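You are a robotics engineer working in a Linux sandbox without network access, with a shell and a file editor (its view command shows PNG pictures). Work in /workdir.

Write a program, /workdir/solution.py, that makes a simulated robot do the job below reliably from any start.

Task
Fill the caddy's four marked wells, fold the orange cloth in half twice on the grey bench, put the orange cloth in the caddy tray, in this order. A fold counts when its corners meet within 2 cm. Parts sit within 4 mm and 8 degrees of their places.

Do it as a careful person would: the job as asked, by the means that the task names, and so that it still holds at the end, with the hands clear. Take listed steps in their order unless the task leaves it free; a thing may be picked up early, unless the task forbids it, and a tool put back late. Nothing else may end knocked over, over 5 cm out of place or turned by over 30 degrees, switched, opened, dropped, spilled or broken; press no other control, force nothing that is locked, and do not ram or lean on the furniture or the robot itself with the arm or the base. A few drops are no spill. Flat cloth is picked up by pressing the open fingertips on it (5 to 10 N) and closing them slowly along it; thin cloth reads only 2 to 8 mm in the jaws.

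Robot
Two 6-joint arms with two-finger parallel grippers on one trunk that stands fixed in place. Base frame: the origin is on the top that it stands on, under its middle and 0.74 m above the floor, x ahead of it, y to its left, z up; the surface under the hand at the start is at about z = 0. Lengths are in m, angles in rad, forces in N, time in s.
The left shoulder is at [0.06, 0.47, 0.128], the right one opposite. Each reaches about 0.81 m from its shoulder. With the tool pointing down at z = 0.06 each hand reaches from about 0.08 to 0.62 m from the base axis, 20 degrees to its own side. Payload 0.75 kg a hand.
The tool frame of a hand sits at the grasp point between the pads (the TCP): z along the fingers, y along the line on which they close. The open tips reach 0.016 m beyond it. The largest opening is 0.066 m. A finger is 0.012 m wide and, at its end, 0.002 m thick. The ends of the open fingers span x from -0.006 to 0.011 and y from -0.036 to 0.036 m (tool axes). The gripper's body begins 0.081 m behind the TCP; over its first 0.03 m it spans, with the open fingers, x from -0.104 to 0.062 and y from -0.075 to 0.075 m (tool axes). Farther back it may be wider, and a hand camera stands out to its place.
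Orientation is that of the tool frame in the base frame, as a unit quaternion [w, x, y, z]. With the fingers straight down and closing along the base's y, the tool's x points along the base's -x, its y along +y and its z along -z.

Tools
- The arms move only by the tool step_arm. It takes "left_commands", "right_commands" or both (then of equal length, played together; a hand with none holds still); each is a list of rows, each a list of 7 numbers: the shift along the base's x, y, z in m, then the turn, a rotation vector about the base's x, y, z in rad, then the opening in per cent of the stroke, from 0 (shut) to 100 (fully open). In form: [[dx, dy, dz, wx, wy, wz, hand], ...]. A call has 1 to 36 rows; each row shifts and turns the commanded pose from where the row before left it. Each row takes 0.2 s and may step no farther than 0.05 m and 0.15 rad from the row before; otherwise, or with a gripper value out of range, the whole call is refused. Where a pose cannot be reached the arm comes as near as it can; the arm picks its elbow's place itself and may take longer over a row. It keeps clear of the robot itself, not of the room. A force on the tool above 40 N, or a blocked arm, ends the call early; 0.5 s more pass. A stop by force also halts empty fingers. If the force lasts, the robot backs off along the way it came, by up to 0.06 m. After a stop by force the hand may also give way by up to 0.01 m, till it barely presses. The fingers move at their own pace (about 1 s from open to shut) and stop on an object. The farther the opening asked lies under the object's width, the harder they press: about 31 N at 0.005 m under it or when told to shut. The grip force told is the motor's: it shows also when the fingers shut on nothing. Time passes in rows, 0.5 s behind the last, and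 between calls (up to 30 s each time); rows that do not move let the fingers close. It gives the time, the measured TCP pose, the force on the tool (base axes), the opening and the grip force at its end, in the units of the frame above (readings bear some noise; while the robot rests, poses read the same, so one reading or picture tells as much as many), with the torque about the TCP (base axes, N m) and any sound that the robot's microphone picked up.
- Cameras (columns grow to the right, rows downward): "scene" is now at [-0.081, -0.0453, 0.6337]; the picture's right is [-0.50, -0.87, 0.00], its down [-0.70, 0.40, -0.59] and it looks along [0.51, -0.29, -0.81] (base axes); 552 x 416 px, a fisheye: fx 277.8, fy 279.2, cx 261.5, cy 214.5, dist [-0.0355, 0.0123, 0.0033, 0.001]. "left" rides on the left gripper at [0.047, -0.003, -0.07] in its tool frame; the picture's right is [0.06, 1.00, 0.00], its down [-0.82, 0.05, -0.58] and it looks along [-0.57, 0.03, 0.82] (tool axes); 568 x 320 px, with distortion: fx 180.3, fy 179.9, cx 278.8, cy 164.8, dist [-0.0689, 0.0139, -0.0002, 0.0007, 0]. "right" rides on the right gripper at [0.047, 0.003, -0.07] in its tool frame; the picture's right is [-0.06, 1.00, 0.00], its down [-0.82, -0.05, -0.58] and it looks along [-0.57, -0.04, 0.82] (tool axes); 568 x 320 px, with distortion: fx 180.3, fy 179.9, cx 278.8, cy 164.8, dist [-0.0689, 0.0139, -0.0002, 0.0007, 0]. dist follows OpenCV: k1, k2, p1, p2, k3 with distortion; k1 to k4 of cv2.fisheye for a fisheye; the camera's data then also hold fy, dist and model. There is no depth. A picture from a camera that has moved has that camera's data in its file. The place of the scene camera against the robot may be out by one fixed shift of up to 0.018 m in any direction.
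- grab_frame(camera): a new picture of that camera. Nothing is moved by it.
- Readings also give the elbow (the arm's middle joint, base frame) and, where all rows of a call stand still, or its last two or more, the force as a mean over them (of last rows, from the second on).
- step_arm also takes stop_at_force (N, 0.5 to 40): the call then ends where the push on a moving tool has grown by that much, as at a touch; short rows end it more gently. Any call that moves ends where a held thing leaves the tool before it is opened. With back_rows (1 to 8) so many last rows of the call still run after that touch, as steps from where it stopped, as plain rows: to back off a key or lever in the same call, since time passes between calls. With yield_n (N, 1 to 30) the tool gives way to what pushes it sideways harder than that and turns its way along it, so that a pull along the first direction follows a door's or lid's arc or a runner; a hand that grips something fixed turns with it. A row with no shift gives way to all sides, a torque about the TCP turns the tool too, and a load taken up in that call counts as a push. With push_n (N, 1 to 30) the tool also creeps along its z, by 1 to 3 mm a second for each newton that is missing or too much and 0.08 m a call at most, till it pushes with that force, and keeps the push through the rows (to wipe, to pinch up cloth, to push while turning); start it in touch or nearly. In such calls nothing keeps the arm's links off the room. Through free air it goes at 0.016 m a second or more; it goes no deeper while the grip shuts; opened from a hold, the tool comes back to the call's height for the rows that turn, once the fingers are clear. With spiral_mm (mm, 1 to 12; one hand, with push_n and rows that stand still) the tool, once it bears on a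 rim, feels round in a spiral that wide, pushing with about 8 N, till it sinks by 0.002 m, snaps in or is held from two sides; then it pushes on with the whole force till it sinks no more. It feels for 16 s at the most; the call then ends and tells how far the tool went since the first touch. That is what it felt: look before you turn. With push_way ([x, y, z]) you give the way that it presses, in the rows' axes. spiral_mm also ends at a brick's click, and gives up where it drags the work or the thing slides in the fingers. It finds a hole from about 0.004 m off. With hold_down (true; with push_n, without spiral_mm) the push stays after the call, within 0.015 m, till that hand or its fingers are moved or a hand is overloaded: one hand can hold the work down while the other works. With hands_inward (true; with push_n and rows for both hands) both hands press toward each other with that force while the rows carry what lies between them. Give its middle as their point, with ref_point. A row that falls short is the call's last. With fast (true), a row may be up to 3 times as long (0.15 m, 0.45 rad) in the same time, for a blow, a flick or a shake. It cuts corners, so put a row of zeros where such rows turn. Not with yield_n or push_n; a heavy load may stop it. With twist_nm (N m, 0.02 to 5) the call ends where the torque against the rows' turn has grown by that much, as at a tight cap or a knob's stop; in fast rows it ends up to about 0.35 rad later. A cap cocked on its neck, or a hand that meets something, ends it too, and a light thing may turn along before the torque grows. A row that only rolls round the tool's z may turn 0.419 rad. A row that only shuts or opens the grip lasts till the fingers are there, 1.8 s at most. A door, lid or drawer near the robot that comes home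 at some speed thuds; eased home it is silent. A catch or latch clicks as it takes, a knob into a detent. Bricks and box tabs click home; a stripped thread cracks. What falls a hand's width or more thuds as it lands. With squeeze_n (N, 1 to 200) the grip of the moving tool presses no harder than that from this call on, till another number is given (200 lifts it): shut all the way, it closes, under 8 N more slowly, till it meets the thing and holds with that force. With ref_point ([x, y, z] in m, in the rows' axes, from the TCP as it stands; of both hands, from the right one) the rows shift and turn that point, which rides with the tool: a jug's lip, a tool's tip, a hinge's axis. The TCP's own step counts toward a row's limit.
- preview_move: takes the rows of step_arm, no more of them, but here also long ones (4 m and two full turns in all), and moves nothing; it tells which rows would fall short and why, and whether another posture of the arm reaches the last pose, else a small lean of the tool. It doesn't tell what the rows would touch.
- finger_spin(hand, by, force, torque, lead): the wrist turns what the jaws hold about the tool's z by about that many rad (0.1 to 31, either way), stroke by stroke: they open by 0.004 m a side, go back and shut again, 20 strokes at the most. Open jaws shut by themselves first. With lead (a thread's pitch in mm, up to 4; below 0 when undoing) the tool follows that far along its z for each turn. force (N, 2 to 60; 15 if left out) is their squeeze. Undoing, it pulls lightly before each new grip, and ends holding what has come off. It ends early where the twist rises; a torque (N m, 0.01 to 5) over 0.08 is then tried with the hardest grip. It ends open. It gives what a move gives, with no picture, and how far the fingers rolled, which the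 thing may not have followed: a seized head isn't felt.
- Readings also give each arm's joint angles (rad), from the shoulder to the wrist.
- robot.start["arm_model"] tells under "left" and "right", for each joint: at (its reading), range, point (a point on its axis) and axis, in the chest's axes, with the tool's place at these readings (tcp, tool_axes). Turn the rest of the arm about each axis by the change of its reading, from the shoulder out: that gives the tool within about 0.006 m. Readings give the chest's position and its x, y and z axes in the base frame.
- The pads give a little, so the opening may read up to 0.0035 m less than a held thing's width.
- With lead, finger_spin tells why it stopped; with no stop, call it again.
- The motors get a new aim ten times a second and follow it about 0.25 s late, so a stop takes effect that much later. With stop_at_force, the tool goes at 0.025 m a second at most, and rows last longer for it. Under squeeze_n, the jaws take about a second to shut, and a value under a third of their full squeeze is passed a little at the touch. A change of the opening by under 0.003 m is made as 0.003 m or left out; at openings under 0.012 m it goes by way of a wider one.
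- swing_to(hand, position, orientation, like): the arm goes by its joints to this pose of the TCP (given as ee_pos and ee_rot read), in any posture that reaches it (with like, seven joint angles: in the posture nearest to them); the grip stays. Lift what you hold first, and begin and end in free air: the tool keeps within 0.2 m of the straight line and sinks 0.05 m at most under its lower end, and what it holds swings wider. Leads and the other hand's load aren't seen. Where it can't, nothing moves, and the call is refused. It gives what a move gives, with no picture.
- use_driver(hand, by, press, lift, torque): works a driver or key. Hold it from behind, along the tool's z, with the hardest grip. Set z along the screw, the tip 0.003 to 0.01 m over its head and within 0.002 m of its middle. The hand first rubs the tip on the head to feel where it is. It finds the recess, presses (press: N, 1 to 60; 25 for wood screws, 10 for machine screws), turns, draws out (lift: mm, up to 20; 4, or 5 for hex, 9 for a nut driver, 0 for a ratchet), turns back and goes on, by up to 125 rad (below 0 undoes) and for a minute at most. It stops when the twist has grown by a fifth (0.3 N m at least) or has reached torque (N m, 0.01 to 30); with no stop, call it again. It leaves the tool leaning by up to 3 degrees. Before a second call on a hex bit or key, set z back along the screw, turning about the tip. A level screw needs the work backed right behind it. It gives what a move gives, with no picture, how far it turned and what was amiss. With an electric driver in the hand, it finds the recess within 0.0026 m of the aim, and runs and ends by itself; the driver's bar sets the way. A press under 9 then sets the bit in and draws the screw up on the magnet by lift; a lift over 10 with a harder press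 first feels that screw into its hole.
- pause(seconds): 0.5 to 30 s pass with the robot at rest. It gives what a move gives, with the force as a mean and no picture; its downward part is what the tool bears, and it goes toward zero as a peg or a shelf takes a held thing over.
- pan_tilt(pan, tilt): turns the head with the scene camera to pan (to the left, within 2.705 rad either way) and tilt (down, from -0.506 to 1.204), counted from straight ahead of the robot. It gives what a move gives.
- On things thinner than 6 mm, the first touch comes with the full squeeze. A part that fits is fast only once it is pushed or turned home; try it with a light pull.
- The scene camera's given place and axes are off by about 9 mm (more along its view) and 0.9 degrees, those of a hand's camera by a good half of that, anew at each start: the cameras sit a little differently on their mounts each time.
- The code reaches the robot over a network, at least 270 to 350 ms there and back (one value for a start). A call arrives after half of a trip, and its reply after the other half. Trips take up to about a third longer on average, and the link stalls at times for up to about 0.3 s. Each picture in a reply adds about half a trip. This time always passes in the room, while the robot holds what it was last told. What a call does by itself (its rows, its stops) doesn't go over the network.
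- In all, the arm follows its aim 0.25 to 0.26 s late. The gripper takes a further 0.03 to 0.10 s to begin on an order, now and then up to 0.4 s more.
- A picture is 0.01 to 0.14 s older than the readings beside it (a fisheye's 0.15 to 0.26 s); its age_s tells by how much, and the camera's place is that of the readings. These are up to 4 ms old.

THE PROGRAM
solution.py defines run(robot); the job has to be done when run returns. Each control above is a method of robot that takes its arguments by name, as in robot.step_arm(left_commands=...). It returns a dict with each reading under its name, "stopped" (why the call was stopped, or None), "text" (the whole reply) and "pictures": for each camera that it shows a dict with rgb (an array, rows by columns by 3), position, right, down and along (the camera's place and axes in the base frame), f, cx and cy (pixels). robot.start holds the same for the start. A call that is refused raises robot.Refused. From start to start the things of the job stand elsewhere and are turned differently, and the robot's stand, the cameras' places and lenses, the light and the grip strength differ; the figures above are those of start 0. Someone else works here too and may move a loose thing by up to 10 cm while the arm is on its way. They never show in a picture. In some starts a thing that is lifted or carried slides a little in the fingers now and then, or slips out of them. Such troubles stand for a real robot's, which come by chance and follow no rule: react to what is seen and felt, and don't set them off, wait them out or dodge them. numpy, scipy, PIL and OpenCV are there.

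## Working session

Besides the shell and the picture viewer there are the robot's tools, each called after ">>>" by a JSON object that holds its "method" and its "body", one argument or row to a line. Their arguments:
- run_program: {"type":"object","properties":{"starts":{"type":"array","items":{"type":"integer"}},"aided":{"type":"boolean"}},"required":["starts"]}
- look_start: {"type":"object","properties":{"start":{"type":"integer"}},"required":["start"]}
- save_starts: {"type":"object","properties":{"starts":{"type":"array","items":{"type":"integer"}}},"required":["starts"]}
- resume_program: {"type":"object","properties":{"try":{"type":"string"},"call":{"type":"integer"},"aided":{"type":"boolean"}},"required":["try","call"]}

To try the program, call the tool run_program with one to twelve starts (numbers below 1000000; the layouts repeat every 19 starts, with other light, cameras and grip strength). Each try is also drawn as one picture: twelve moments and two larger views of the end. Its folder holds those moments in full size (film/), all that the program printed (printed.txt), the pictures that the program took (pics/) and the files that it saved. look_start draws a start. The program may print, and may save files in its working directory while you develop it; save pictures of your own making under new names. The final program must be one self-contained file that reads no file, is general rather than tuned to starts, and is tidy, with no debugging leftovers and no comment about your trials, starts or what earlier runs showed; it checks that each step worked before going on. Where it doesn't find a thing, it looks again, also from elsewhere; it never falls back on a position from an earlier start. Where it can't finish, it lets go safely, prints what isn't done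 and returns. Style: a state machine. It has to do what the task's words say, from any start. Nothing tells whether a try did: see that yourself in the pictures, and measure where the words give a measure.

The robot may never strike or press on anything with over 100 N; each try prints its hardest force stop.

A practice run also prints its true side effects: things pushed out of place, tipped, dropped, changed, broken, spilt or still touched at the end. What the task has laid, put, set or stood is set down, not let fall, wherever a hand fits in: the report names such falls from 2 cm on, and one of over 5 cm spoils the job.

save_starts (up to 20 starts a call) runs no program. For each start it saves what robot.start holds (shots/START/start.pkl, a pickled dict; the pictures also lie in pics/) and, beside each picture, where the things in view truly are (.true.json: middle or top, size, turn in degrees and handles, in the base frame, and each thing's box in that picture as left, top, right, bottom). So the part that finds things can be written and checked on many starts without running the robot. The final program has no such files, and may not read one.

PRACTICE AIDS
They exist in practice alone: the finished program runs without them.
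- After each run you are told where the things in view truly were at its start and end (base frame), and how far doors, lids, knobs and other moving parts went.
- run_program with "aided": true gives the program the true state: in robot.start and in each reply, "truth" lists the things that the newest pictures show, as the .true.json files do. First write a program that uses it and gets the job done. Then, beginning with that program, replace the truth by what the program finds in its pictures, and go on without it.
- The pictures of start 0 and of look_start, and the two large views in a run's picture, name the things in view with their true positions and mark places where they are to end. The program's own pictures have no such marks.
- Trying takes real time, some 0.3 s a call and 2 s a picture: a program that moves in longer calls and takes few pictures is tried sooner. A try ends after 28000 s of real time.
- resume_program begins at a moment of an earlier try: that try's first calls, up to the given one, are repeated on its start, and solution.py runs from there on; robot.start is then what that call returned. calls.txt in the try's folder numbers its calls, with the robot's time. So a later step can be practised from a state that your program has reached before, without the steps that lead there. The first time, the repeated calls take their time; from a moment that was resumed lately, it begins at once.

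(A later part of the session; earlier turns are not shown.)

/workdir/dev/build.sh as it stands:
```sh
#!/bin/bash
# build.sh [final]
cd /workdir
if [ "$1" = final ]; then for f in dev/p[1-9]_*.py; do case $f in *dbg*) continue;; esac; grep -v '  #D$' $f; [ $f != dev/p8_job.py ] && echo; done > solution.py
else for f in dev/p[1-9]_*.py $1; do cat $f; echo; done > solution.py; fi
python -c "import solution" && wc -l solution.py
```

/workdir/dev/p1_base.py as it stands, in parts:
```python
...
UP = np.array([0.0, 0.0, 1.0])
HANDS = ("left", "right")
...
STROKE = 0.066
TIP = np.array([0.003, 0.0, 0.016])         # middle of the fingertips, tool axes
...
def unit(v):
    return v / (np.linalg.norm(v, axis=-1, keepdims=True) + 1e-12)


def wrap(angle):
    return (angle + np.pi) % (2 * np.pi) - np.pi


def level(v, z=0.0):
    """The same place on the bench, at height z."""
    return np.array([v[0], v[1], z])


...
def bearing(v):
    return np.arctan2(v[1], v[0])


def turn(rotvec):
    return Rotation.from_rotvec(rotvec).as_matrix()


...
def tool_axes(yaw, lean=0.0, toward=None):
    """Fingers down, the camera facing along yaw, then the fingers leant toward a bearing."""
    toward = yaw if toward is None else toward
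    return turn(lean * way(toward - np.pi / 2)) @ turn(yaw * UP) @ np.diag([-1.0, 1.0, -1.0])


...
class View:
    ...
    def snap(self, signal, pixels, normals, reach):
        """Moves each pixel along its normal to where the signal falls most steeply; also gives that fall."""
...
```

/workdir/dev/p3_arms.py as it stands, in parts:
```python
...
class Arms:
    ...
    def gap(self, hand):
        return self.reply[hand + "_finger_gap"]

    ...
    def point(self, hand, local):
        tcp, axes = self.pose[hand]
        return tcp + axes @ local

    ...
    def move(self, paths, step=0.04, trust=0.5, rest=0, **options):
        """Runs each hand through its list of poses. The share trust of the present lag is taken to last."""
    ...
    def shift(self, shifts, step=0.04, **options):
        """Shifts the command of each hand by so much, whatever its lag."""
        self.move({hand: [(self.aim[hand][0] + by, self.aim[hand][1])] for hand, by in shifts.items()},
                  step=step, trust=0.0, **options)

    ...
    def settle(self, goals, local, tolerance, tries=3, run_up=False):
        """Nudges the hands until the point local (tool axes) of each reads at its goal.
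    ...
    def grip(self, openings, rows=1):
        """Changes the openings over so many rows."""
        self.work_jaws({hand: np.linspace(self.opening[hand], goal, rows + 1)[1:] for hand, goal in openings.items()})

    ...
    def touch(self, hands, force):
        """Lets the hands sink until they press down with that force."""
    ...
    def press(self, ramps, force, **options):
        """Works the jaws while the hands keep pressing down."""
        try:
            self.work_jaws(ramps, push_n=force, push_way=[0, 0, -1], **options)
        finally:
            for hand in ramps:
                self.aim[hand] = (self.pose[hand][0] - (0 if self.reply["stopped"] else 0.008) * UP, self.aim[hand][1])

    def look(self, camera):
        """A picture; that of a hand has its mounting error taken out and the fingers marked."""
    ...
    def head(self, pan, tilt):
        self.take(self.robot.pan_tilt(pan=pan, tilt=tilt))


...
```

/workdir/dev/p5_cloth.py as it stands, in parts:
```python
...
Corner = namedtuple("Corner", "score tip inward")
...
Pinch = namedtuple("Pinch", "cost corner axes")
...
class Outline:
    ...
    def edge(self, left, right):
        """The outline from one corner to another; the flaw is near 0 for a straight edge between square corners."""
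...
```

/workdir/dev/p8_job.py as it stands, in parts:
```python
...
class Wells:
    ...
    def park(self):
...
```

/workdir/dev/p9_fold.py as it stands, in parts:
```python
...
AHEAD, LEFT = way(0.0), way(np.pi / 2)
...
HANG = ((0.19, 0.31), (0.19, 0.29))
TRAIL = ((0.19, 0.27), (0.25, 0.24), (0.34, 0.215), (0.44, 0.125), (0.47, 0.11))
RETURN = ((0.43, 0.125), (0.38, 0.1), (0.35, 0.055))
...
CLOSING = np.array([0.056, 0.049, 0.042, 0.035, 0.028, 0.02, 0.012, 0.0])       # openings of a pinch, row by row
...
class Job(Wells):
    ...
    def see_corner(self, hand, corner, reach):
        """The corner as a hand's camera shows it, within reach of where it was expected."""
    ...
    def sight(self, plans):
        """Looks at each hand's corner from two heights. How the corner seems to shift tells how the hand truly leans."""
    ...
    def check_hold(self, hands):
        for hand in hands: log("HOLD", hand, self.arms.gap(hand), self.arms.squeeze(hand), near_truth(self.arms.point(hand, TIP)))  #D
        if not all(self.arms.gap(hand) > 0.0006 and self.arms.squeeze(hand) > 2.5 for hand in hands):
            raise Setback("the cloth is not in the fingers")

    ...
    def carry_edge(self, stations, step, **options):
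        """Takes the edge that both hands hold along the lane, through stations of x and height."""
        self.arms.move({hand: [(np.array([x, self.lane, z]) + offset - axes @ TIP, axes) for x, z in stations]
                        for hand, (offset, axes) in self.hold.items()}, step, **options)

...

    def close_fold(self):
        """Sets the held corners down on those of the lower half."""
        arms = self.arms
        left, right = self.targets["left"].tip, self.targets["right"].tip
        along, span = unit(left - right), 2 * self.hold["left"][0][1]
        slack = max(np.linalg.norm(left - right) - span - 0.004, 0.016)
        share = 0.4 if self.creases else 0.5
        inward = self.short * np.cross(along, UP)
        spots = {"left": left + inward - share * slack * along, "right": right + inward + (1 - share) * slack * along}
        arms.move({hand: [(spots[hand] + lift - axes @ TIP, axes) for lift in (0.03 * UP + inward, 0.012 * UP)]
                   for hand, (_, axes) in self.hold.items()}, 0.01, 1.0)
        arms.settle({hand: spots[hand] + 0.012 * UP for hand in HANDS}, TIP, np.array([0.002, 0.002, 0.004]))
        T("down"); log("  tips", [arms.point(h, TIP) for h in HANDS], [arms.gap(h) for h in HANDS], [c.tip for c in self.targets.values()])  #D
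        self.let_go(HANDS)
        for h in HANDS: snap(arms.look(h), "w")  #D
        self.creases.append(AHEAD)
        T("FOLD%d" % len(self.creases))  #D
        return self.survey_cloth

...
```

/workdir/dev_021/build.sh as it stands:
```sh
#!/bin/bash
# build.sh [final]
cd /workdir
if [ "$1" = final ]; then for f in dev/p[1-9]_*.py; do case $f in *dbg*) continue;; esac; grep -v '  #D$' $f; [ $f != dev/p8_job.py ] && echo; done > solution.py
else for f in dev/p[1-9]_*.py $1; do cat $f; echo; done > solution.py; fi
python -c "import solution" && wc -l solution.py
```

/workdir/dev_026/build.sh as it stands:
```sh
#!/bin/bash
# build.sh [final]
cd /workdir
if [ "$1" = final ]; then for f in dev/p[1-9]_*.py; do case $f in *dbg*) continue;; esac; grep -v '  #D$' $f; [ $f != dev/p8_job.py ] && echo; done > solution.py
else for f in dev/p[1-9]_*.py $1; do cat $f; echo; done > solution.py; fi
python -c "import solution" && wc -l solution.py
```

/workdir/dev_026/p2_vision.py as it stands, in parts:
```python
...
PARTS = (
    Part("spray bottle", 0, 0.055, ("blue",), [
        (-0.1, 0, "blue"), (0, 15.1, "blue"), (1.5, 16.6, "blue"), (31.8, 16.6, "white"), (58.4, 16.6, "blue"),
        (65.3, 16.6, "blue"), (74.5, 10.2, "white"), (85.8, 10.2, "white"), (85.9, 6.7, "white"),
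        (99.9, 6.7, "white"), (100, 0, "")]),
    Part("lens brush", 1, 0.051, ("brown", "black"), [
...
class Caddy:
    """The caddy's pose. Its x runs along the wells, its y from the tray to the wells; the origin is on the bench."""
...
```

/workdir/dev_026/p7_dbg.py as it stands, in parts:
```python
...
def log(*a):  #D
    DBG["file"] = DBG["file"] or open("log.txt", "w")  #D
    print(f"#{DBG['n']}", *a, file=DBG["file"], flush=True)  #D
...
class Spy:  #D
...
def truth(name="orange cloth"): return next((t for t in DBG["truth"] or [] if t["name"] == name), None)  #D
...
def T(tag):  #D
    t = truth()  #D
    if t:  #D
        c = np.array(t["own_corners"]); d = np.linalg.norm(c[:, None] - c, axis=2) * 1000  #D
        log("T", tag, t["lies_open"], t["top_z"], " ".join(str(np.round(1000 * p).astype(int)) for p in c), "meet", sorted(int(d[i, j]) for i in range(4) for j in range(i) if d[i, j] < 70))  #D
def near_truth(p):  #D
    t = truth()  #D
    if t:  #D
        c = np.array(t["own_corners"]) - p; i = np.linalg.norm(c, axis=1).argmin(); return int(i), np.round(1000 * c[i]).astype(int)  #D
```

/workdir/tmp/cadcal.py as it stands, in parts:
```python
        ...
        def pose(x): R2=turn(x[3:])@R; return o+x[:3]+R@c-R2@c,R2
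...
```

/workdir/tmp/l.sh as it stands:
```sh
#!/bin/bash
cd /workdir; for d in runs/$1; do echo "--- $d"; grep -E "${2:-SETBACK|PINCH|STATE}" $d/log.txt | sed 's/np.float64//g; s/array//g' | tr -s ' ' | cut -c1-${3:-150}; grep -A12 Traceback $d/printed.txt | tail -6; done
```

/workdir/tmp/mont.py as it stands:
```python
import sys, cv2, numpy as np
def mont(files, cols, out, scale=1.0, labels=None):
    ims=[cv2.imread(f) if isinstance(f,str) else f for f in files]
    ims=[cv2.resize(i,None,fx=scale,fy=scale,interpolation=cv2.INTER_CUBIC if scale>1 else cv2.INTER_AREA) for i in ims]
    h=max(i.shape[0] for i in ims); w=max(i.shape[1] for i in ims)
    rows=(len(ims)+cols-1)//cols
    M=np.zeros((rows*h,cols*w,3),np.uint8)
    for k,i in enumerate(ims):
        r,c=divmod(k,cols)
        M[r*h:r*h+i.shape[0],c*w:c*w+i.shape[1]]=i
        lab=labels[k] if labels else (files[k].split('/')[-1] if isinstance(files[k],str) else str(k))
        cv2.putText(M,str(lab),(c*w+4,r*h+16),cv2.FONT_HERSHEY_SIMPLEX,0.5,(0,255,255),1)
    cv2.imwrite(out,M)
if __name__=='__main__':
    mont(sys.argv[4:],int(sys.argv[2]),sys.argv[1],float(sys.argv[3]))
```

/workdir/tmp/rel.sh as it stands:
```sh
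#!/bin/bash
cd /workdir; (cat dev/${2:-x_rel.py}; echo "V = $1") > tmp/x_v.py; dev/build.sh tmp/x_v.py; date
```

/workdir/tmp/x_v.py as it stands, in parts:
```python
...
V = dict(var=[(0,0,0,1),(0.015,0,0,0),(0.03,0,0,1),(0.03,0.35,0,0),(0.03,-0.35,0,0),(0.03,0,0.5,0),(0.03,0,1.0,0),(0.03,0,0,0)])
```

```bash
cd /workdir && cat > dev/x_edge.py <<'EOF'
def OFF(tag):
    t = truth(); c = 1000 * np.array(t["own_corners"]); log("OFF", tag, "top", (c[1] - c[0]).round(), "low", (c[3] - c[2]).round(), c[2].round(), c[0].round())
def pinch_at(corner, axes, inset=None):
    across = unit(level(-axes[:, 0])); along = unit(level(axes[:, 1])); along = along * np.sign(along @ corner.inward)
    toe = TIP + [0.005, 0, 0]
    return corner.tip + V["across"] * across + (V["inner"] - V["jaws"] / 2) * along - axes @ toe
class X(Job):
    def begin(self):
        global JAWS, CLOSING
        JAWS = V["jaws"]; CLOSING = np.linspace(JAWS, 0, 9)[1:]
        self.park(); self.arms.head(0.0, 1.0); self.arms.look("scene")
        c, t = np.array(truth("teal caddy")["centre"]), np.array(truth("caddy tray")["top"])
        self.caddy = Caddy(level(c), turn((bearing(c - t) - np.pi / 2) * UP)); self.seated = set(PARTS)
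        self.creases = [np.array(V.get("crease", -LEFT))]; self.tries["cloth"] = 12; self.tries["setback"] = 5
        for k, v in V.get("set", {}).items(): setattr(self, k, v)
        return self.survey_cloth
    def can_lift(self, edge):
        self.edge = edge
        self.plans = {hand: Pinch(0, corner, tool_axes(bearing(-edge.out) - side * np.pi / 2, V["lean"])) for hand, corner, side in (("left", edge.left, 1), ("right", edge.right, -1))}
        return True
    def judge_square(self): return None
    def lift_cloth(self):
        arms, plans = self.arms, self.sight(self.plans)
        OFF("before")
        along = -self.edge.out
        poses = {}
        for hand, plan in plans.items():
            axes = turn(-V["dip"] * np.cross(UP, along)) @ plan.axes
            poses[hand] = (pinch_at(plan.corner, axes), axes)
        goals = {hand: tcp + 0.007 * UP for hand, (tcp, _) in poses.items()}
        arms.opening.update({hand: JAWS for hand in poses})
        arms.move({hand: [(goals[hand], axes)] for hand, (_, axes) in poses.items()}, 0.01, 1.0)
        arms.settle(goals, np.zeros(3), np.array([0.003, 0.003, 0.006]))
        arms.touch(poses, 7)
        for hand in poses: log("touch", hand, (1000 * (arms.pose[hand][0] - poses[hand][0])).round(1)); snap(arms.look(hand), "w")
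        for _ in range(4):
            ramp = CLOSING[CLOSING < max(0.004, min(map(arms.gap, poses)) - 0.003)]
            try:
                arms.press({hand: ramp for hand in poses}, 7, shifts={hand: np.outer(ramp < 1, V["adv"] * along) / 8 for hand in poses})
                break
            except Setback:
                pass
        for hand in poses: log("closed", hand, (1000 * (arms.pose[hand][0] - poses[hand][0])).round(1), arms.gap(hand)); snap(arms.look(hand), "w")
        OFF("closed")
        left, right = (arms.point(hand, TIP) for hand in HANDS)
        square = turn(wrap(np.pi / 2 - bearing(left - right)) * UP)
        peel = 0.035 * UP + 0.025 * square[0]
        arms.shift({hand: peel for hand in HANDS}, 0.015)
        OFF("peeled"); log("PINCH", round(1000 * np.linalg.norm(left - right)))
        for hand in poses: snap(arms.look(hand), "w")
        self.check_hold(HANDS)
        span = np.linalg.norm(left - right)
        square = turn(wrap(-bearing(along)) * UP)
        self.hold = {hand: (side * span / 2 * LEFT, square @ plans[hand].axes) for hand, side in zip(HANDS, (1, -1))}
        self.carry_edge([((left[0] + right[0]) / 2 + 0.06, 0.18)], 0.025)
        self.carry_edge(HANG, 0.035, rest=6); OFF("hang"); snap(arms.look("scene"), "v")
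        self.carry_edge(TRAIL, 0.02); OFF("trail")
        self.carry_edge(RETURN, 0.02); OFF("short"); snap(arms.look("scene"), "v")
        self.targets = {hand: self.see_corner(hand, Corner(1.0, level(arms.point(hand, TIP)) - 0.04 * AHEAD, unit(AHEAD - unit(offset))), 0.07) for hand, (offset, _) in self.hold.items()}
        span = np.linalg.norm(self.targets["left"].tip - self.targets["right"].tip)
        log("LOWER", round(1000 * span), [(round(c.score, 2), near_truth(c.tip)) for c in self.targets.values()])
        return self.close_fold
    def free_cloth(self): return None
def run(robot):
    x = X(Spy(robot)); x.run(x.begin)
EOF
tmp/rel.sh "dict(lean=0.55, across=0.016, inner=0.032, jaws=0.046, adv=0.023, dip=0.05, set=dict(short=0.004))" x_edge.py
```

```text
1889 solution.py
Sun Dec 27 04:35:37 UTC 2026
```

>>> {"method": "resume_program", "body": {
  "try": "031_start7",
  "call": 251,
  "aided": true
}}

```text
start 7: the program ran to its end; ended at 552 s after 44 calls; force stops 0; side effects: none; picture: runs/033_start7/film.png
truly, at the start (base frame, m): teal caddy middle [0.529, -0.148, 0.014], turned 85.0 degrees; small spray bottle middle [0.457, 0.096, 0.05], turned 63.0 degrees; lens brush middle [0.273, -0.11, 0.048], turned 42.0 degrees; swab tube middle [0.235, -0.026, 0.04], turned -132.0 degrees; air duster can middle [0.123, -0.139, 0.05], turned 26.0 degrees; orange cloth middle [0.307, 0.12, 0.019], its own corners [[0.244, 0.206, 0.03], [0.286, 0.12, 0.001], [0.255, 0.084, 0.006], [0.375, 0.183, 0.001]], 26% lying open; grey bench top [0.341, -0.025, 0.0], turned -90.0 degrees; caddy tray top [0.557, -0.151, 0.004], turned 85.0 degrees; white panel meter middle [0.326, -0.36, 0.021], turned -90.0 degrees; black panel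 meter middle [0.246, -0.36, 0.021], turned -90.0 degrees; grey panel meter middle [0.406, -0.36, 0.021], turned -90.0 degrees; yellow patch lead middle [0.326, 0.434, 0.003]; purple patch lead middle [0.238, 0.434, 0.003]; black pointer knob middle [0.298, -0.438, 0.01], turned -90.0 degrees; red mushroom head middle [0.364, -0.438, 0.013], turned -90.0 degrees; blue pointer knob middle [0.237, -0.438, 0.01], turned -90.0 degrees
truly, at the end (base frame, m): teal caddy middle [0.528, -0.149, 0.014], turned 84.0 degrees; small spray bottle middle [0.423, -0.214, 0.054], turned 43.0 degrees; lens brush middle [0.428, -0.163, 0.052], turned 48.0 degrees; swab tube middle [0.433, -0.117, 0.044], turned -123.0 degrees; air duster can middle [0.437, -0.067, 0.054], turned 7.0 degrees; orange cloth middle [0.343, 0.135, 0.006], its own corners [[0.267, 0.197, 0.01], [0.269, 0.19, 0.007], [0.282, 0.193, 0.001], [0.299, 0.208, 0.001]], 26% lying open; grey bench top [0.341, -0.025, 0.0], turned -90.0 degrees; caddy tray top [0.556, -0.151, 0.004], turned 84.0 degrees; purple network plug middle [0.217, 0.569, 0.007], turned 0.0 degrees; purple patch lead middle [0.238, 0.434, 0.003]; purple network plug middle [0.259, 0.569, 0.007], turned 0.0 degrees; blue pointer knob middle [0.237, -0.438, 0.01], turned -90.0 degrees; black pointer knob middle [0.298, -0.438, 0.01], turned -90.0 degrees; black panel meter middle [0.246, -0.36, 0.021], turned -90.0 degrees; yellow network plug middle [0.305, 0.569, 0.007], turned 0.0 degrees; white panel meter middle [0.326, -0.36, 0.021], turned -90.0 degrees
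```

```bash
cd /workdir && tmp/l.sh '033*' "OFF|touch|closed|HOLD|PINCH|LOWER|corner|SETB|STOP|tips|T " 220; cat tmp/m.sh; tmp/m.sh '033*' hwv 4 0.7
```

```text
--- runs/033_start7
#7 T survey 0.49 0.018 [252 206 3] [251 205 1] [526 214 6] [520 213 11] meet [2, 7]
#12 corner left 0.92 0.95 [0.2505 0.2052 0. ] off [-8. 6. 0.] vis 2.7 used 2.7 true (1, ([0, 0, 1]))
#13 corner right 0.72 0.81 [0.2506 0.0814 0. ] off [-11. 9. 0.] vis -0.2 used -0.2 true (1, ([ 0, 124, 1]))
#13 OFF before top [-1. -1. -2.] low [-6. -1. 5.] [526. 214. 6.] [252. 206. 3.]
#17 touch left [ 0.1 -1.1 2.6]
#18 touch right [1.8 2.6 0.2]
#20 closed left [20.3 -2.6 2. ] 0.0025
#21 closed right [15.2 8.4 0.5] 0.0044
#22 OFF closed top [ 1. -7. -6.] low [-6. -1. 5.] [519. 210. 5.] [277. 206. 14.]
#23 OFF peeled top [ 0. -7. -7.] low [-6. -1. 5.] [519. 210. 5.] [297. 206. 37.]
#23 PINCH 71
#25 HOLD left 0.0025 32.9 (1, ([ 0, 17, 3]))
#25 HOLD right 0.004 6.0 (1, ([ 3, 93, 9]))
#27 OFF hang top [ 0. -7. -7.] low [13. 4. 9.] [199. 199. 39.] [195. 197. 303.]
#29 OFF trail top [ 0. -7. -6.] low [17. 12. -3.] [283. 194. 6.] [466. 195. 119.]
#30 OFF short top [ 0. -7. -7.] low [17. 12. -3.] [282. 193. 6.] [349. 196. 64.]
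#33 LOWER 118 [((0.12), (2, ([1, 5, 6]))), ((0.42), (2, ([-12, 122, 6])))]
#37 T down 0.24 0.027 [286 195 20] [286 188 14] [279 192 1] [297 207 1] meet [9, 15, 20, 23, 25, 25]
#37 tips [([0.2862, 0.1718, 0.0105]), ([0.2933, 0.0968, 0.012 ])] [0.0025, 0.0042] [([0.2815, 0.1875, 0. ]), ([0.2937, 0.0706, 0. ])]
#41 T FOLD2 0.26 0.019 [267 197 10] [269 190 7] [282 193 1] [299 208 1] meet [7, 14, 17, 22, 35, 35]
#44 T survey 0.26 0.019 [267 197 10] [269 190 7] [282 193 1] [299 208 1] meet [7, 14, 17, 22, 35, 35]
#!/bin/bash
# m.sh "run glob" letters cols scale [first] [count]
cd /workdir; L=""; for d in runs/$1; do L="$L $(ls $d/[$2]0*.jpg | sort -t/ -k3.2 | tail -n +${5:-1} | head -${6:-40})"; done; python tmp/mont.py tmp/a.png $3 $4 $L
```

View /workdir/tmp/a.png

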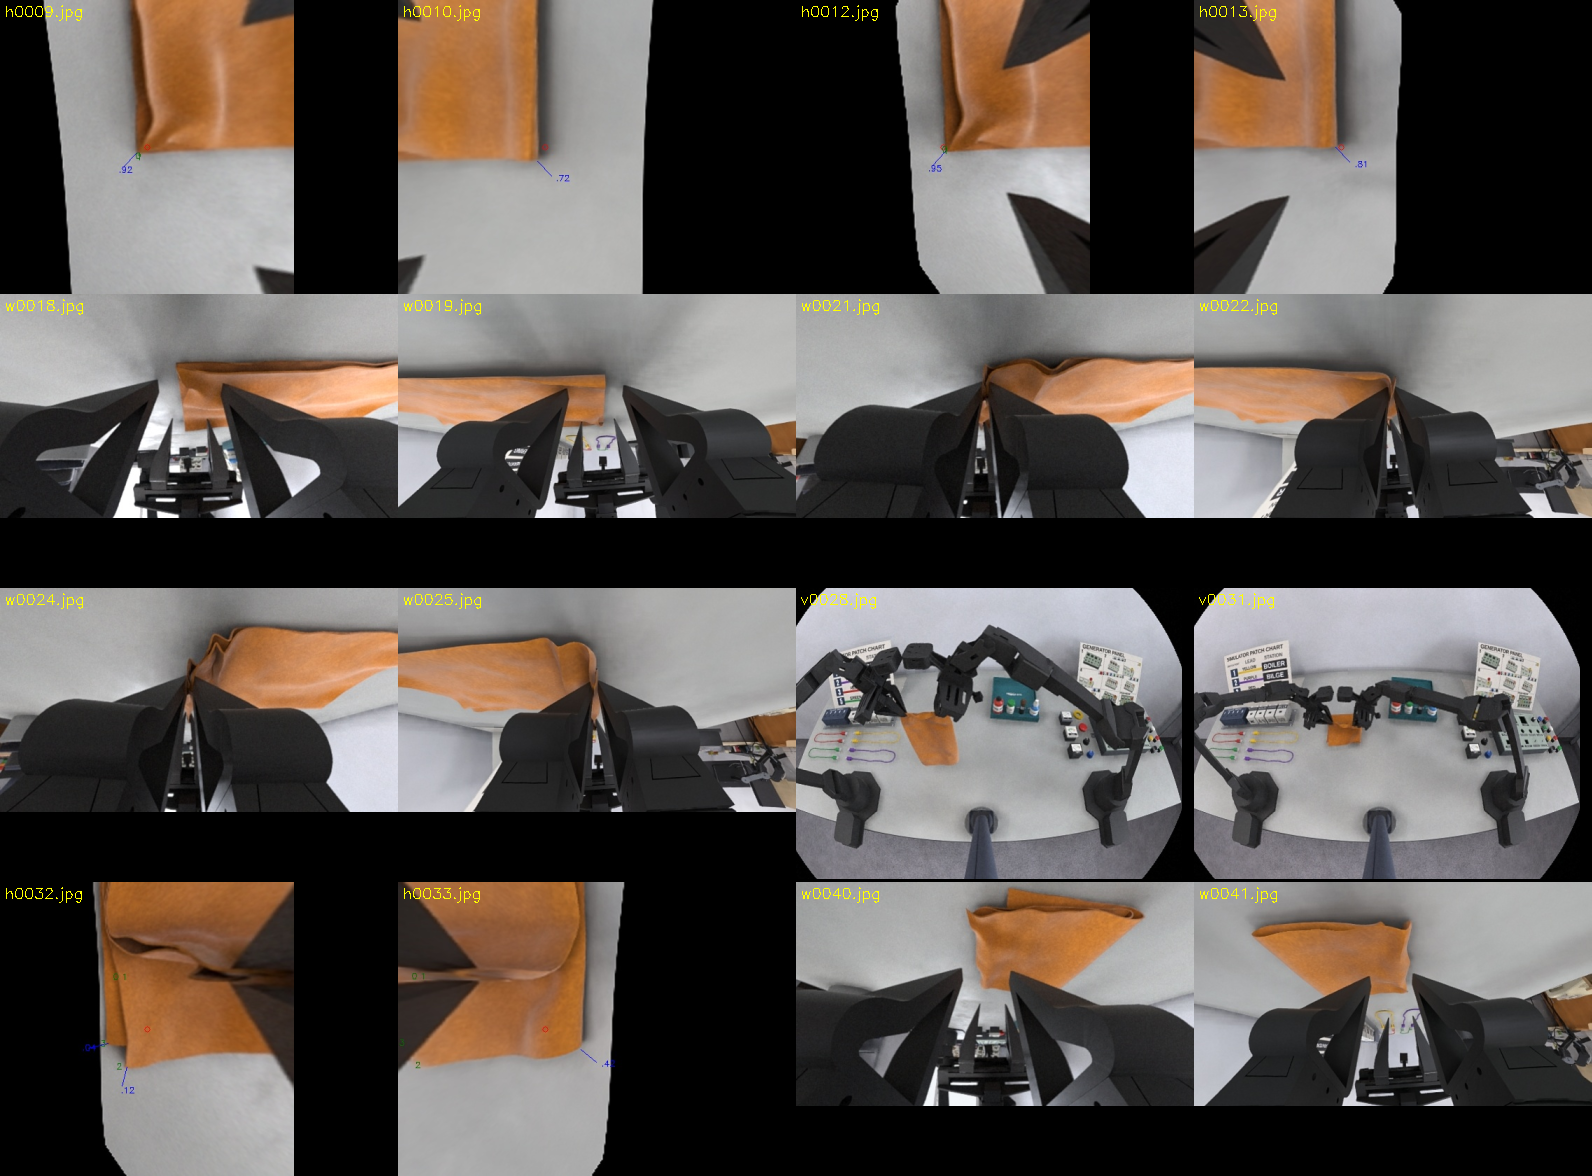

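```bash
cd /workdir && python - <<'EOF'
s = open('dev/x_edge.py').read()
a = s.index("        self.carry_edge([((left[0] + right[0]) / 2 + 0.06, 0.18)], 0.025)")
b = s.index("        span = np.linalg.norm(self.targets")
new = '''        self.lane = (left[1] + right[1]) / 2
        x0 = V["x0"]
        self.carry_edge([(x0, 0.03)], 0.015, rest=2); OFF("pulled")
        for st in V["arc"]:
            self.carry_edge([(x0 + st[0], st[1])], 0.02); OFF(f"arc {st}")
        snap(arms.look("scene"), "v")
        self.targets = {hand: self.see_corner(hand, Corner(1.0, level(arms.point(hand, TIP)) + 0.05 * AHEAD, unit(-AHEAD - unit(offset))), 0.07) for hand, (offset, _) in self.hold.items()}
'''
s = s[:a] + new + s[b:]
s = s.replace("    def free_cloth", '''    def close_fold(self):
        arms = self.arms
        left, right = self.targets["left"].tip, self.targets["right"].tip
        along, span = unit(left - right), 2 * self.hold["left"][0][1]
        slack = np.linalg.norm(left - right) - span
        inward = -self.short * np.cross(along, UP)
        spots = {"left": left + inward - 0.45 * slack * along, "right": right + inward + 0.55 * slack * along}
        arms.move({hand: [(spots[hand] + lift - axes @ TIP, axes) for lift in (0.03 * UP, 0.014 * UP)]
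                   for hand, (_, axes) in self.hold.items()}, 0.01, 1.0)
        arms.settle({hand: spots[hand] + 0.014 * UP for hand in HANDS}, TIP, np.array([0.002, 0.002, 0.004]))
        T("down"); log("  tips", [arms.point(h, TIP) for h in HANDS], [arms.gap(h) for h in HANDS], [c.tip for c in self.targets.values()])
        arms.grip({hand: 0.05 for hand in HANDS}, 4)
        for h in HANDS: snap(arms.look(h), "w")
        T("open")
        arms.shift({hand: 0.06 * UP for hand in HANDS}, 0.03)
        for h in HANDS: snap(arms.look(h), "w")
        T("FOLD2")
    def free_cloth''')
open('dev/x_flip.py','w').write(s)
EOF
tmp/rel.sh "dict(lean=0.6, across=0.016, inner=0.030, jaws=0.046, adv=0.023, dip=0.05, x0=0.18, arc=[(0.03,0.07),(0.11,0.115),(0.16,0.09),(0.19,0.06)], set=dict(short=0.015))" x_flip.py
```

```text
1908 solution.py
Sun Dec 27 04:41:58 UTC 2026
```

>>> {"method": "resume_program", "body": {
  "try": "031_start7",
  "call": 251,
  "aided": true
}}

```text
start 7: the program ran to its end; ended at 534 s after 44 calls; force stops 0; side effects: none; picture: runs/034_start7/film.png
truly, at the start (base frame, m): teal caddy middle [0.529, -0.148, 0.014], turned 85.0 degrees; small spray bottle middle [0.457, 0.096, 0.05], turned 63.0 degrees; lens brush middle [0.273, -0.11, 0.048], turned 42.0 degrees; swab tube middle [0.235, -0.026, 0.04], turned -132.0 degrees; air duster can middle [0.123, -0.139, 0.05], turned 26.0 degrees; orange cloth middle [0.307, 0.12, 0.019], its own corners [[0.244, 0.206, 0.03], [0.286, 0.12, 0.001], [0.255, 0.084, 0.006], [0.375, 0.183, 0.001]], 26% lying open; grey bench top [0.341, -0.025, 0.0], turned -90.0 degrees; caddy tray top [0.557, -0.151, 0.004], turned 85.0 degrees; white panel meter middle [0.326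, -0.36, 0.021], turned -90.0 degrees; black panel meter middle [0.246, -0.36, 0.021], turned -90.0 degrees; grey panel meter middle [0.406, -0.36, 0.021], turned -90.0 degrees; yellow patch lead middle [0.326, 0.434, 0.003]; purple patch lead middle [0.238, 0.434, 0.003]; black pointer knob middle [0.298, -0.438, 0.01], turned -90.0 degrees; red mushroom head middle [0.364, -0.438, 0.013], turned -90.0 degrees; blue pointer knob middle [0.237, -0.438, 0.01], turned -90.0 degrees
truly, at the end (base frame, m): teal caddy middle [0.528, -0.149, 0.014], turned 84.0 degrees; small spray bottle middle [0.423, -0.214, 0.054], turned 43.0 degrees; lens brush middle [0.428, -0.163, 0.052], turned 48.0 degrees; swab tube middle [0.433, -0.117, 0.044], turned -123.0 degrees; air duster can middle [0.437, -0.067, 0.054], turned 7.0 degrees; orange cloth middle [0.383, 0.149, 0.006], its own corners [[0.385, 0.213, 0.016], [0.401, 0.206, 0.013], [0.431, 0.224, 0.002], [0.425, 0.228, 0.008]], 24% lying open; grey bench top [0.341, -0.025, 0.0], turned -90.0 degrees; caddy tray top [0.556, -0.151, 0.004], turned 84.0 degrees; yellow patch lead middle [0.326, 0.434, 0.003]; purple patch lead middle [0.238, 0.434, 0.003]; yellow network plug middle [0.347, 0.569, 0.007], turned 0.0 degrees; yellow network plug middle [0.305, 0.569, 0.007], turned 0.0 degrees; purple network plug middle [0.259, 0.569, 0.007], turned 0.0 degrees; purple network plug middle [0.217, 0.569, 0.007], turned 0.0 degrees; patch chart middle [0.615, 0.61, 0.133], turned -90.0 degrees
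```

```bash
cd /workdir && tmp/l.sh '034*' "OFF|touch|closed|HOLD|PINCH|LOWER|corner|SETB|STOP|tips|T " 220; tmp/m.sh '034*' hwv 4 0.7 5
```

```text
--- runs/034_start7
#7 T survey 0.49 0.018 [252 206 3] [251 205 1] [526 214 6] [520 213 11] meet [2, 7]
#12 corner left 0.88 0.93 [0.2501 0.207 0. ] off [-8. 8. 0.] vis 1.9 used 1.9 true (1, ([ 1, -2, 1]))
#13 corner right 0.72 0.76 [0.2502 0.0815 0. ] off [-12. 9. 0.] vis -0.1 used -0.1 true (1, ([ 1, 124, 1]))
#13 OFF before top [-1. -1. -2.] low [-6. -1. 5.] [526. 214. 6.] [252. 206. 3.]
#18 touch left [0.1 1.1 1.7]
#19 touch right [0.2 0.1 0.3]
#21 closed left [18.9 -0.1 1.1] 0.0029
#22 closed right [15.3 6.1 0.2] 0.0046
#23 OFF closed top [ 0. -6. -1.] low [-6. -1. 5.] [520. 211. 5.] [276. 205. 2.]
#24 OFF peeled top [ 0. -7. -2.] low [-6. 0. 5.] [527. 210. 5.] [298. 207. 24.]
#24 PINCH 78
#26 HOLD left 0.0029 4.3 (1, ([ 0, 13, -4]))
#26 HOLD right 0.0044 3.5 (1, ([ 2, 100, 1]))
#27 OFF pulled top [ 0. -6. -2.] low [-6. 0. 5.] [437. 212. 5.] [186. 208. 31.]
#28 OFF arc (0.03, 0.07) top [ 0. -7. -2.] low [-6. -1. 5.] [436. 212. 5.] [208. 210. 64.]
#29 OFF arc (0.11, 0.115) top [ 0. -6. -2.] low [-6. -1. 4.] [436. 212. 6.] [289. 205. 114.]
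#30 OFF arc (0.16, 0.09) top [ 0. -6. -2.] low [-6. -1. 4.] [436. 212. 6.] [337. 204. 89.]
#31 OFF arc (0.19, 0.06) top [ 1. -6. -2.] low [-6. -1. 5.] [436. 212. 5.] [367. 204. 58.]
#34 LOWER 122 [((0.85), (2, ([1, 0, 5]))), ((0.46), (3, ([-16, 120, 10])))]
#38 T down 0.24 0.03 [420 211 10] [421 204 7] [447 218 1] [441 221 6] meet [7, 8, 23, 26, 29, 30]
#38 tips [([0.4203, 0.1928, 0.0105]), ([0.4286, 0.1137, 0.0129])] [0.0029, 0.0044] [([0.4355, 0.2122, 0. ]), ([0.4465, 0.0907, 0. ])]
#41 T open 0.24 0.03 [396 211 15] [396 204 10] [433 223 2] [426 227 7] meet [8, 9, 34, 37, 41, 42]
#44 T FOLD2 0.24 0.026 [385 213 16] [401 206 13] [431 224 2] [425 228 8] meet [9, 17, 32, 36, 43, 49]
```

View /workdir/tmp/a.png

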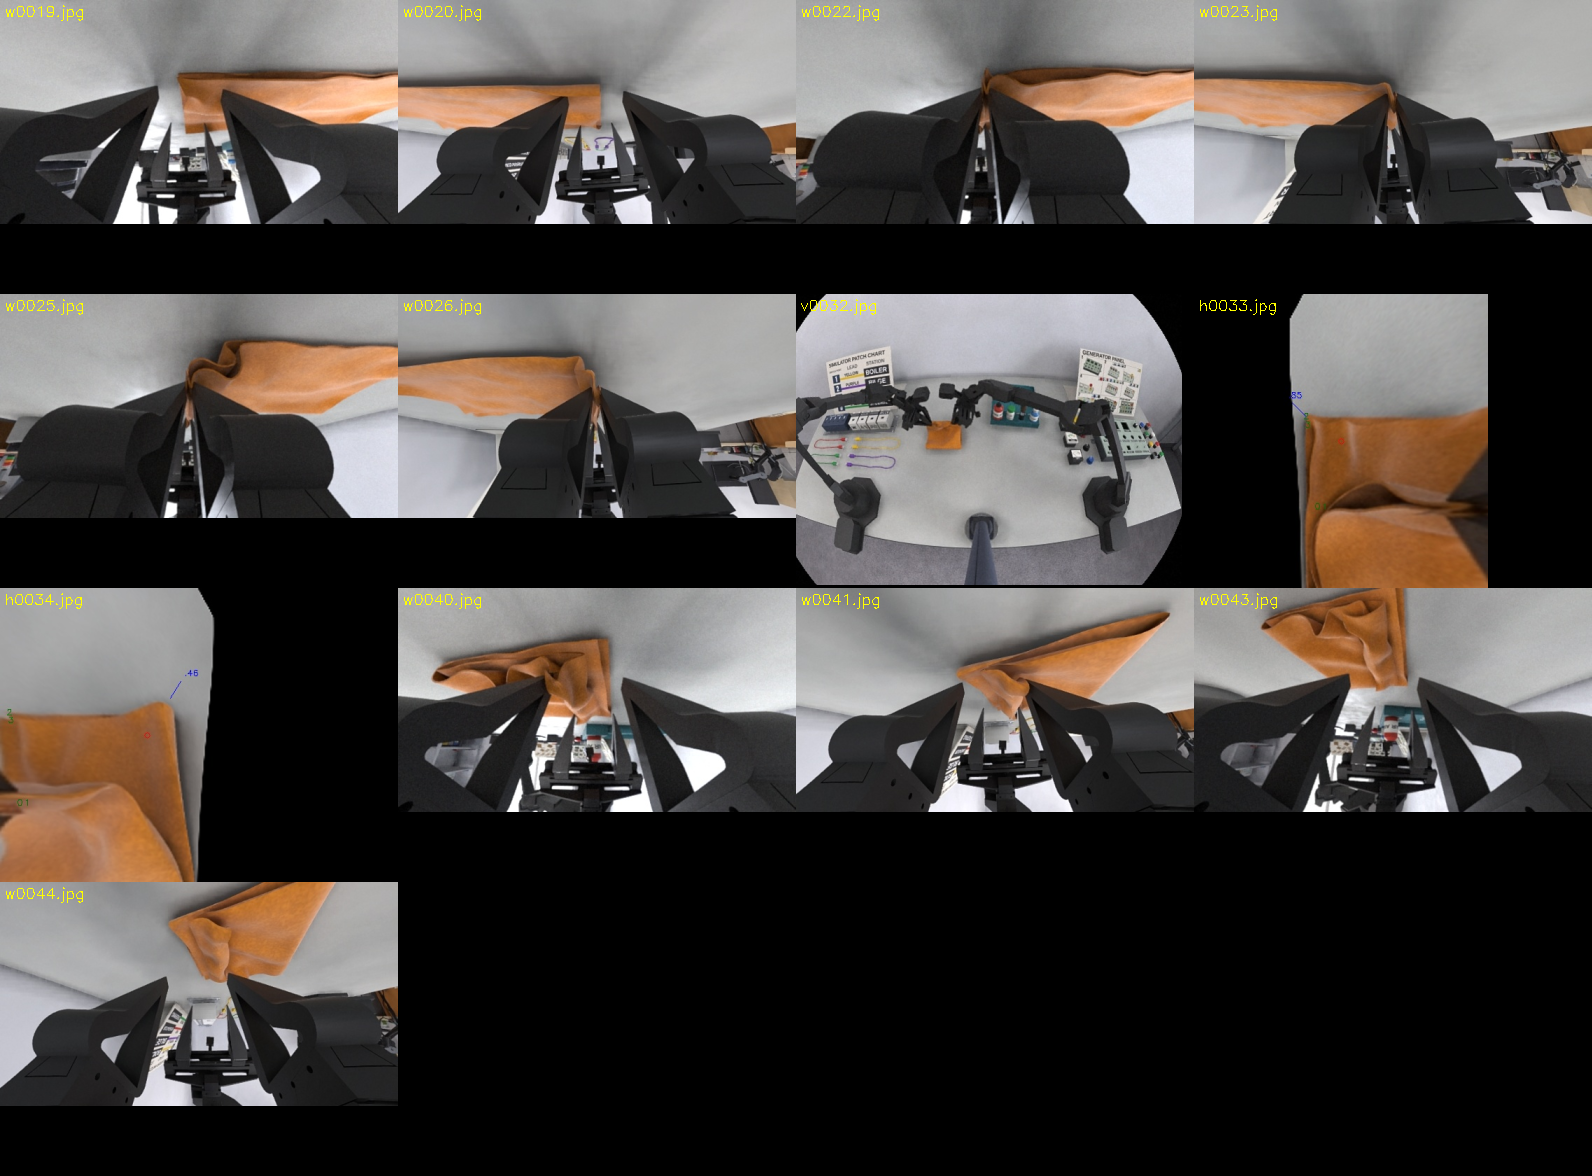

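```bash
cd /workdir && python - <<'EOF'
s = open('dev/x_flip.py').read()
a = s.index("        arms.move({hand: [(spots[hand] + lift")
b = s.index("    def free_cloth")
new = '''        z = V["z"]
        arms.move({hand: [(spots[hand] + lift - axes @ TIP, axes) for lift in (0.04 * UP - 0.008 * AHEAD, z * UP)]
                   for hand, (_, axes) in self.hold.items()}, 0.01, 1.0)
        arms.settle({hand: spots[hand] + z * UP for hand in HANDS}, TIP, np.array([0.002, 0.002, 0.004]))
        T("down"); log("  tips", [arms.point(h, TIP) for h in HANDS], [arms.gap(h) for h in HANDS], [c.tip for c in self.targets.values()])
        arms.grip({hand: V["open"] for hand in HANDS}, 2)
        for h in HANDS: snap(arms.look(h), "w")
        T("open")
        for d in V["out"]:
            arms.shift({hand: np.array(d) for hand in HANDS}, 0.01)
            snap(arms.look("left"), "w"); T(f"out {d}")
        arms.grip({hand: STROKE for hand in HANDS})
        for h in HANDS: snap(arms.look(h), "w")
        T("FOLD2")
'''
s = s[:a] + new + s[b:]
open('dev/x_flip.py','w').write(s)
EOF
tmp/rel.sh "dict(lean=0.6, across=0.016, inner=0.026, jaws=0.042, adv=0.021, dip=0.05, x0=0.18, arc=[(0.017,0.056),(0.0625,0.097),(0.125,0.115),(0.1875,0.1),(0.222,0.068)], z=0.022, open=0.014, out=[(0,0,0.06)], set=dict(short=0.006))" x_flip.py
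```

```text
1912 solution.py
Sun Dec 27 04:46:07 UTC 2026
```

>>> {"method": "resume_program", "body": {
  "try": "031_start7",
  "call": 251,
  "aided": true
}}

```text
start 7: the program ran to its end; ended at 520 s after 33 calls; force stops 0; side effects: kit cloth is still touched; picture: runs/035_start7/film.png
truly, at the start (base frame, m): teal caddy middle [0.529, -0.148, 0.014], turned 85.0 degrees; small spray bottle middle [0.457, 0.096, 0.05], turned 63.0 degrees; lens brush middle [0.273, -0.11, 0.048], turned 42.0 degrees; swab tube middle [0.235, -0.026, 0.04], turned -132.0 degrees; air duster can middle [0.123, -0.139, 0.05], turned 26.0 degrees; orange cloth middle [0.307, 0.12, 0.019], its own corners [[0.244, 0.206, 0.03], [0.286, 0.12, 0.001], [0.255, 0.084, 0.006], [0.375, 0.183, 0.001]], 26% lying open; grey bench top [0.341, -0.025, 0.0], turned -90.0 degrees; caddy tray top [0.557, -0.151, 0.004], turned 85.0 degrees; white panel meter middle [0.326, -0.36, 0.021], turned -90.0 degrees; black panel meter middle [0.246, -0.36, 0.021], turned -90.0 degrees; grey panel meter middle [0.406, -0.36, 0.021], turned -90.0 degrees; yellow patch lead middle [0.326, 0.434, 0.003]; purple patch lead middle [0.238, 0.434, 0.003]; black pointer knob middle [0.298, -0.438, 0.01], turned -90.0 degrees; red mushroom head middle [0.364, -0.438, 0.013], turned -90.0 degrees; blue pointer knob middle [0.237, -0.438, 0.01], turned -90.0 degrees
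truly, at the end (base frame, m): teal caddy middle [0.528, -0.149, 0.014], turned 84.0 degrees; small spray bottle middle [0.423, -0.214, 0.054], turned 43.0 degrees; lens brush middle [0.428, -0.163, 0.052], turned 48.0 degrees; swab tube middle [0.433, -0.117, 0.044], turned -123.0 degrees; air duster can middle [0.437, -0.067, 0.054], turned 7.0 degrees; orange cloth middle [0.375, 0.145, 0.019], its own corners [[0.401, 0.202, 0.08], [0.399, 0.196, 0.072], [0.429, 0.218, 0.005], [0.423, 0.217, 0.01]], 23% lying open; grey bench top [0.341, -0.025, 0.0], turned -90.0 degrees; caddy tray top [0.556, -0.151, 0.004], turned 84.0 degrees; yellow patch lead middle [0.326, 0.434, 0.003]; purple patch lead middle [0.238, 0.434, 0.003]; yellow network plug middle [0.347, 0.569, 0.007], turned 0.0 degrees; yellow network plug middle [0.305, 0.569, 0.007], turned 0.0 degrees; purple network plug middle [0.259, 0.569, 0.007], turned 0.0 degrees; purple network plug middle [0.217, 0.569, 0.007], turned 0.0 degrees
```

```bash
cd /workdir && tmp/l.sh '035*' "OFF|touch|closed|HOLD|PINCH|LOWER|corner|SETB|STOP|tips|T " 220; tmp/m.sh '035*' hw 4 0.7 7
```

```text
--- runs/035_start7
#7 T survey 0.49 0.018 [252 206 3] [251 205 1] [526 214 6] [520 213 11] meet [2, 7]
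#12 corner left 0.91 0.93 [0.25 0.2069 0. ] off [-8. 7. 0.] vis 2.6 used 2.6 true (1, ([ 1, -2, 1]))
#13 corner right 0.71 0.86 [0.2514 0.0813 0. ] off [-11. 9. 0.] vis 0.7 used 0.7 true (1, ([ 0, 124, 1]))
#13 OFF before top [-1. -1. -2.] low [-6. -1. 5.] [526. 214. 6.] [252. 206. 3.]
#17 touch left [-1. -0.6 1.9]
#18 touch right [1.6 2.7 0.1]
#20 closed left [16.6 -2.3 1.4] 0.0023
#21 closed right [15.3 7.5 0.7] 0.004
#22 OFF closed top [-1. -6. -9.] low [-6. -1. 5.] [519. 216. 5.] [272. 203. 18.]
#23 OFF peeled top [-1. -5. -8.] low [-6. -1. 5.] [525. 216. 5.] [292. 206. 41.]
#23 PINCH 74
#25 HOLD left 0.0021 32.6 (1, ([ 0, 14, 5]))
#25 HOLD right 0.0036 5.5 (1, ([ 0, 95, 13]))
#26 OFF pulled top [-1. -6. -8.] low [-6. 0. 5.] [434. 217. 5.] [186. 207. 45.]
#27 OFF arc (0.017, 0.056) top [-1. -5. -8.] low [-6. 0. 5.] [433. 217. 5.] [197. 207. 65.]
#28 OFF arc (0.0625, 0.097) top [-1. -6. -8.] low [-6. 0. 5.] [433. 217. 5.] [245. 205. 111.]
#29 OFF arc (0.125, 0.115) top [-1. -6. -9.] low [-6. -1. 5.] [429. 218. 5.] [306. 203. 129.]
#30 OFF arc (0.1875, 0.1) top [-1. -6. -9.] low [-6. -1. 5.] [429. 218. 5.] [369. 203. 113.]
#31 OFF arc (0.222, 0.068) top [-1. -6. -8.] low [-6. -1. 5.] [429. 218. 5.] [400. 202. 80.]
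#33 SETBACK the cloth's corner is not where it was
```

View /workdir/tmp/a.png

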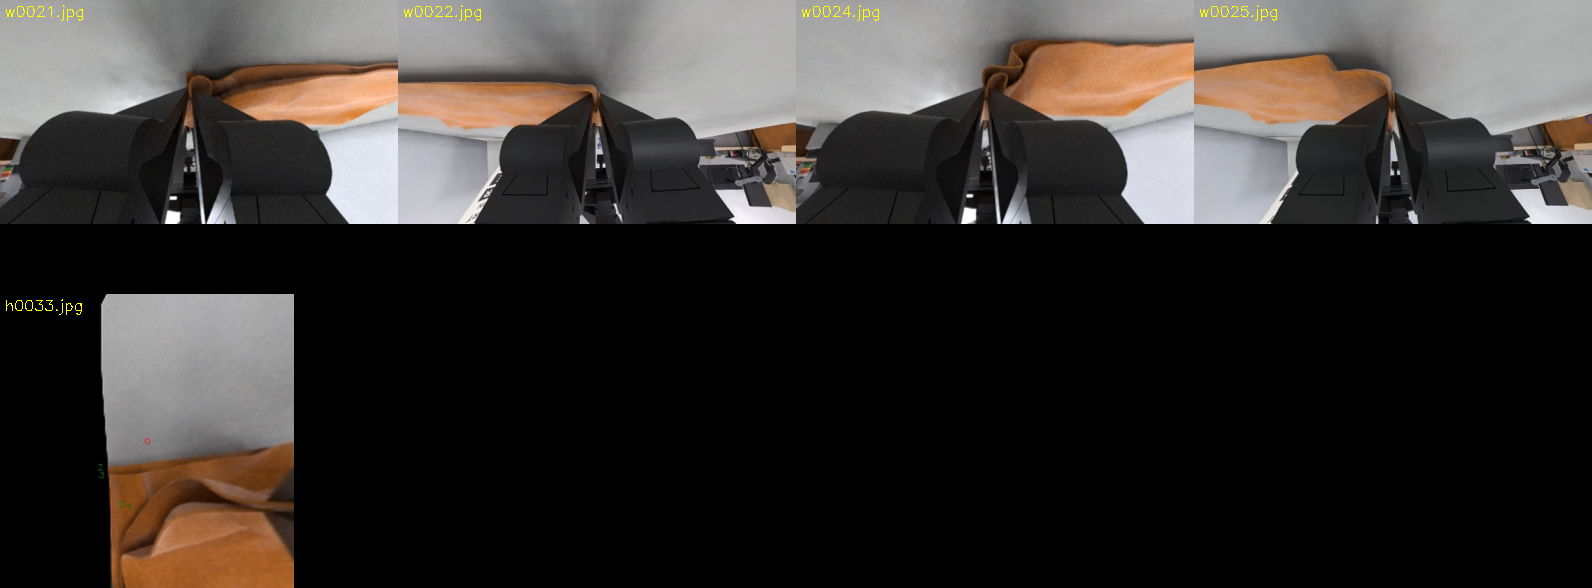

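```bash
cd /workdir && python - <<'EOF'
s = open('dev/x_flip.py').read()
a = s.index("        self.targets = {hand: self.see_corner")
b = s.index("        return self.close_fold")
new = '''        c = np.array(truth()["own_corners"]); left = level(c[2])
        self.targets = {"left": Corner(1, left, AHEAD), "right": Corner(1, left + np.array([0.011, -0.122, 0]), AHEAD)}
'''
s = s[:a] + new + s[b:]
open('dev/x_flip.py','w').write(s)
EOF
tmp/rel.sh "dict(lean=0.6, across=0.016, inner=0.026, jaws=0.042, adv=0.021, dip=0.05, x0=0.18, arc=[(0.025,0.056),(0.0675,0.092),(0.125,0.11),(0.1875,0.1),(0.222,0.068)], z=0.022, open=0.014, out=[(0,0,0.06)], set=dict(short=0.006))" x_flip.py
```

```text
1911 solution.py
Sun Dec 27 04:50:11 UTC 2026
```

>>> {"method": "resume_program", "body": {
  "try": "031_start7",
  "call": 251,
  "aided": true
}}

```text
start 7: the program ran to its end; ended at 536 s after 44 calls; force stops 0; side effects: none; picture: runs/036_start7/film.png
truly, at the start (base frame, m): teal caddy middle [0.529, -0.148, 0.014], turned 85.0 degrees; small spray bottle middle [0.457, 0.096, 0.05], turned 63.0 degrees; lens brush middle [0.273, -0.11, 0.048], turned 42.0 degrees; swab tube middle [0.235, -0.026, 0.04], turned -132.0 degrees; air duster can middle [0.123, -0.139, 0.05], turned 26.0 degrees; orange cloth middle [0.307, 0.12, 0.019], its own corners [[0.244, 0.206, 0.03], [0.286, 0.12, 0.001], [0.255, 0.084, 0.006], [0.375, 0.183, 0.001]], 26% lying open; grey bench top [0.341, -0.025, 0.0], turned -90.0 degrees; caddy tray top [0.557, -0.151, 0.004], turned 85.0 degrees; white panel meter middle [0.326, -0.36, 0.021], turned -90.0 degrees; black panel meter middle [0.246, -0.36, 0.021], turned -90.0 degrees; grey panel meter middle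 [0.406, -0.36, 0.021], turned -90.0 degrees; yellow patch lead middle [0.326, 0.434, 0.003]; purple patch lead middle [0.238, 0.434, 0.003]; black pointer knob middle [0.298, -0.438, 0.01], turned -90.0 degrees; red mushroom head middle [0.364, -0.438, 0.013], turned -90.0 degrees; blue pointer knob middle [0.237, -0.438, 0.01], turned -90.0 degrees
truly, at the end (base frame, m): teal caddy middle [0.528, -0.149, 0.014], turned 84.0 degrees; small spray bottle middle [0.423, -0.214, 0.054], turned 43.0 degrees; lens brush middle [0.428, -0.163, 0.052], turned 48.0 degrees; swab tube middle [0.433, -0.117, 0.044], turned -123.0 degrees; air duster can middle [0.437, -0.067, 0.054], turned 7.0 degrees; orange cloth middle [0.385, 0.156, 0.006], its own corners [[0.458, 0.234, 0.007], [0.443, 0.217, 0.007], [0.426, 0.227, 0.001], [0.419, 0.232, 0.002]], 27% lying open; grey bench top [0.341, -0.025, 0.0], turned -90.0 degrees; caddy tray top [0.556, -0.151, 0.004], turned 84.0 degrees; yellow patch lead middle [0.326, 0.434, 0.003]; purple patch lead middle [0.238, 0.434, 0.003]; yellow network plug middle [0.347, 0.569, 0.007], turned 0.0 degrees; yellow network plug middle [0.305, 0.569, 0.007], turned 0.0 degrees; purple network plug middle [0.259, 0.569, 0.007], turned 0.0 degrees; purple network plug middle [0.217, 0.569, 0.007], turned 0.0 degrees; patch chart middle [0.615, 0.61, 0.133], turned -90.0 degrees
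```

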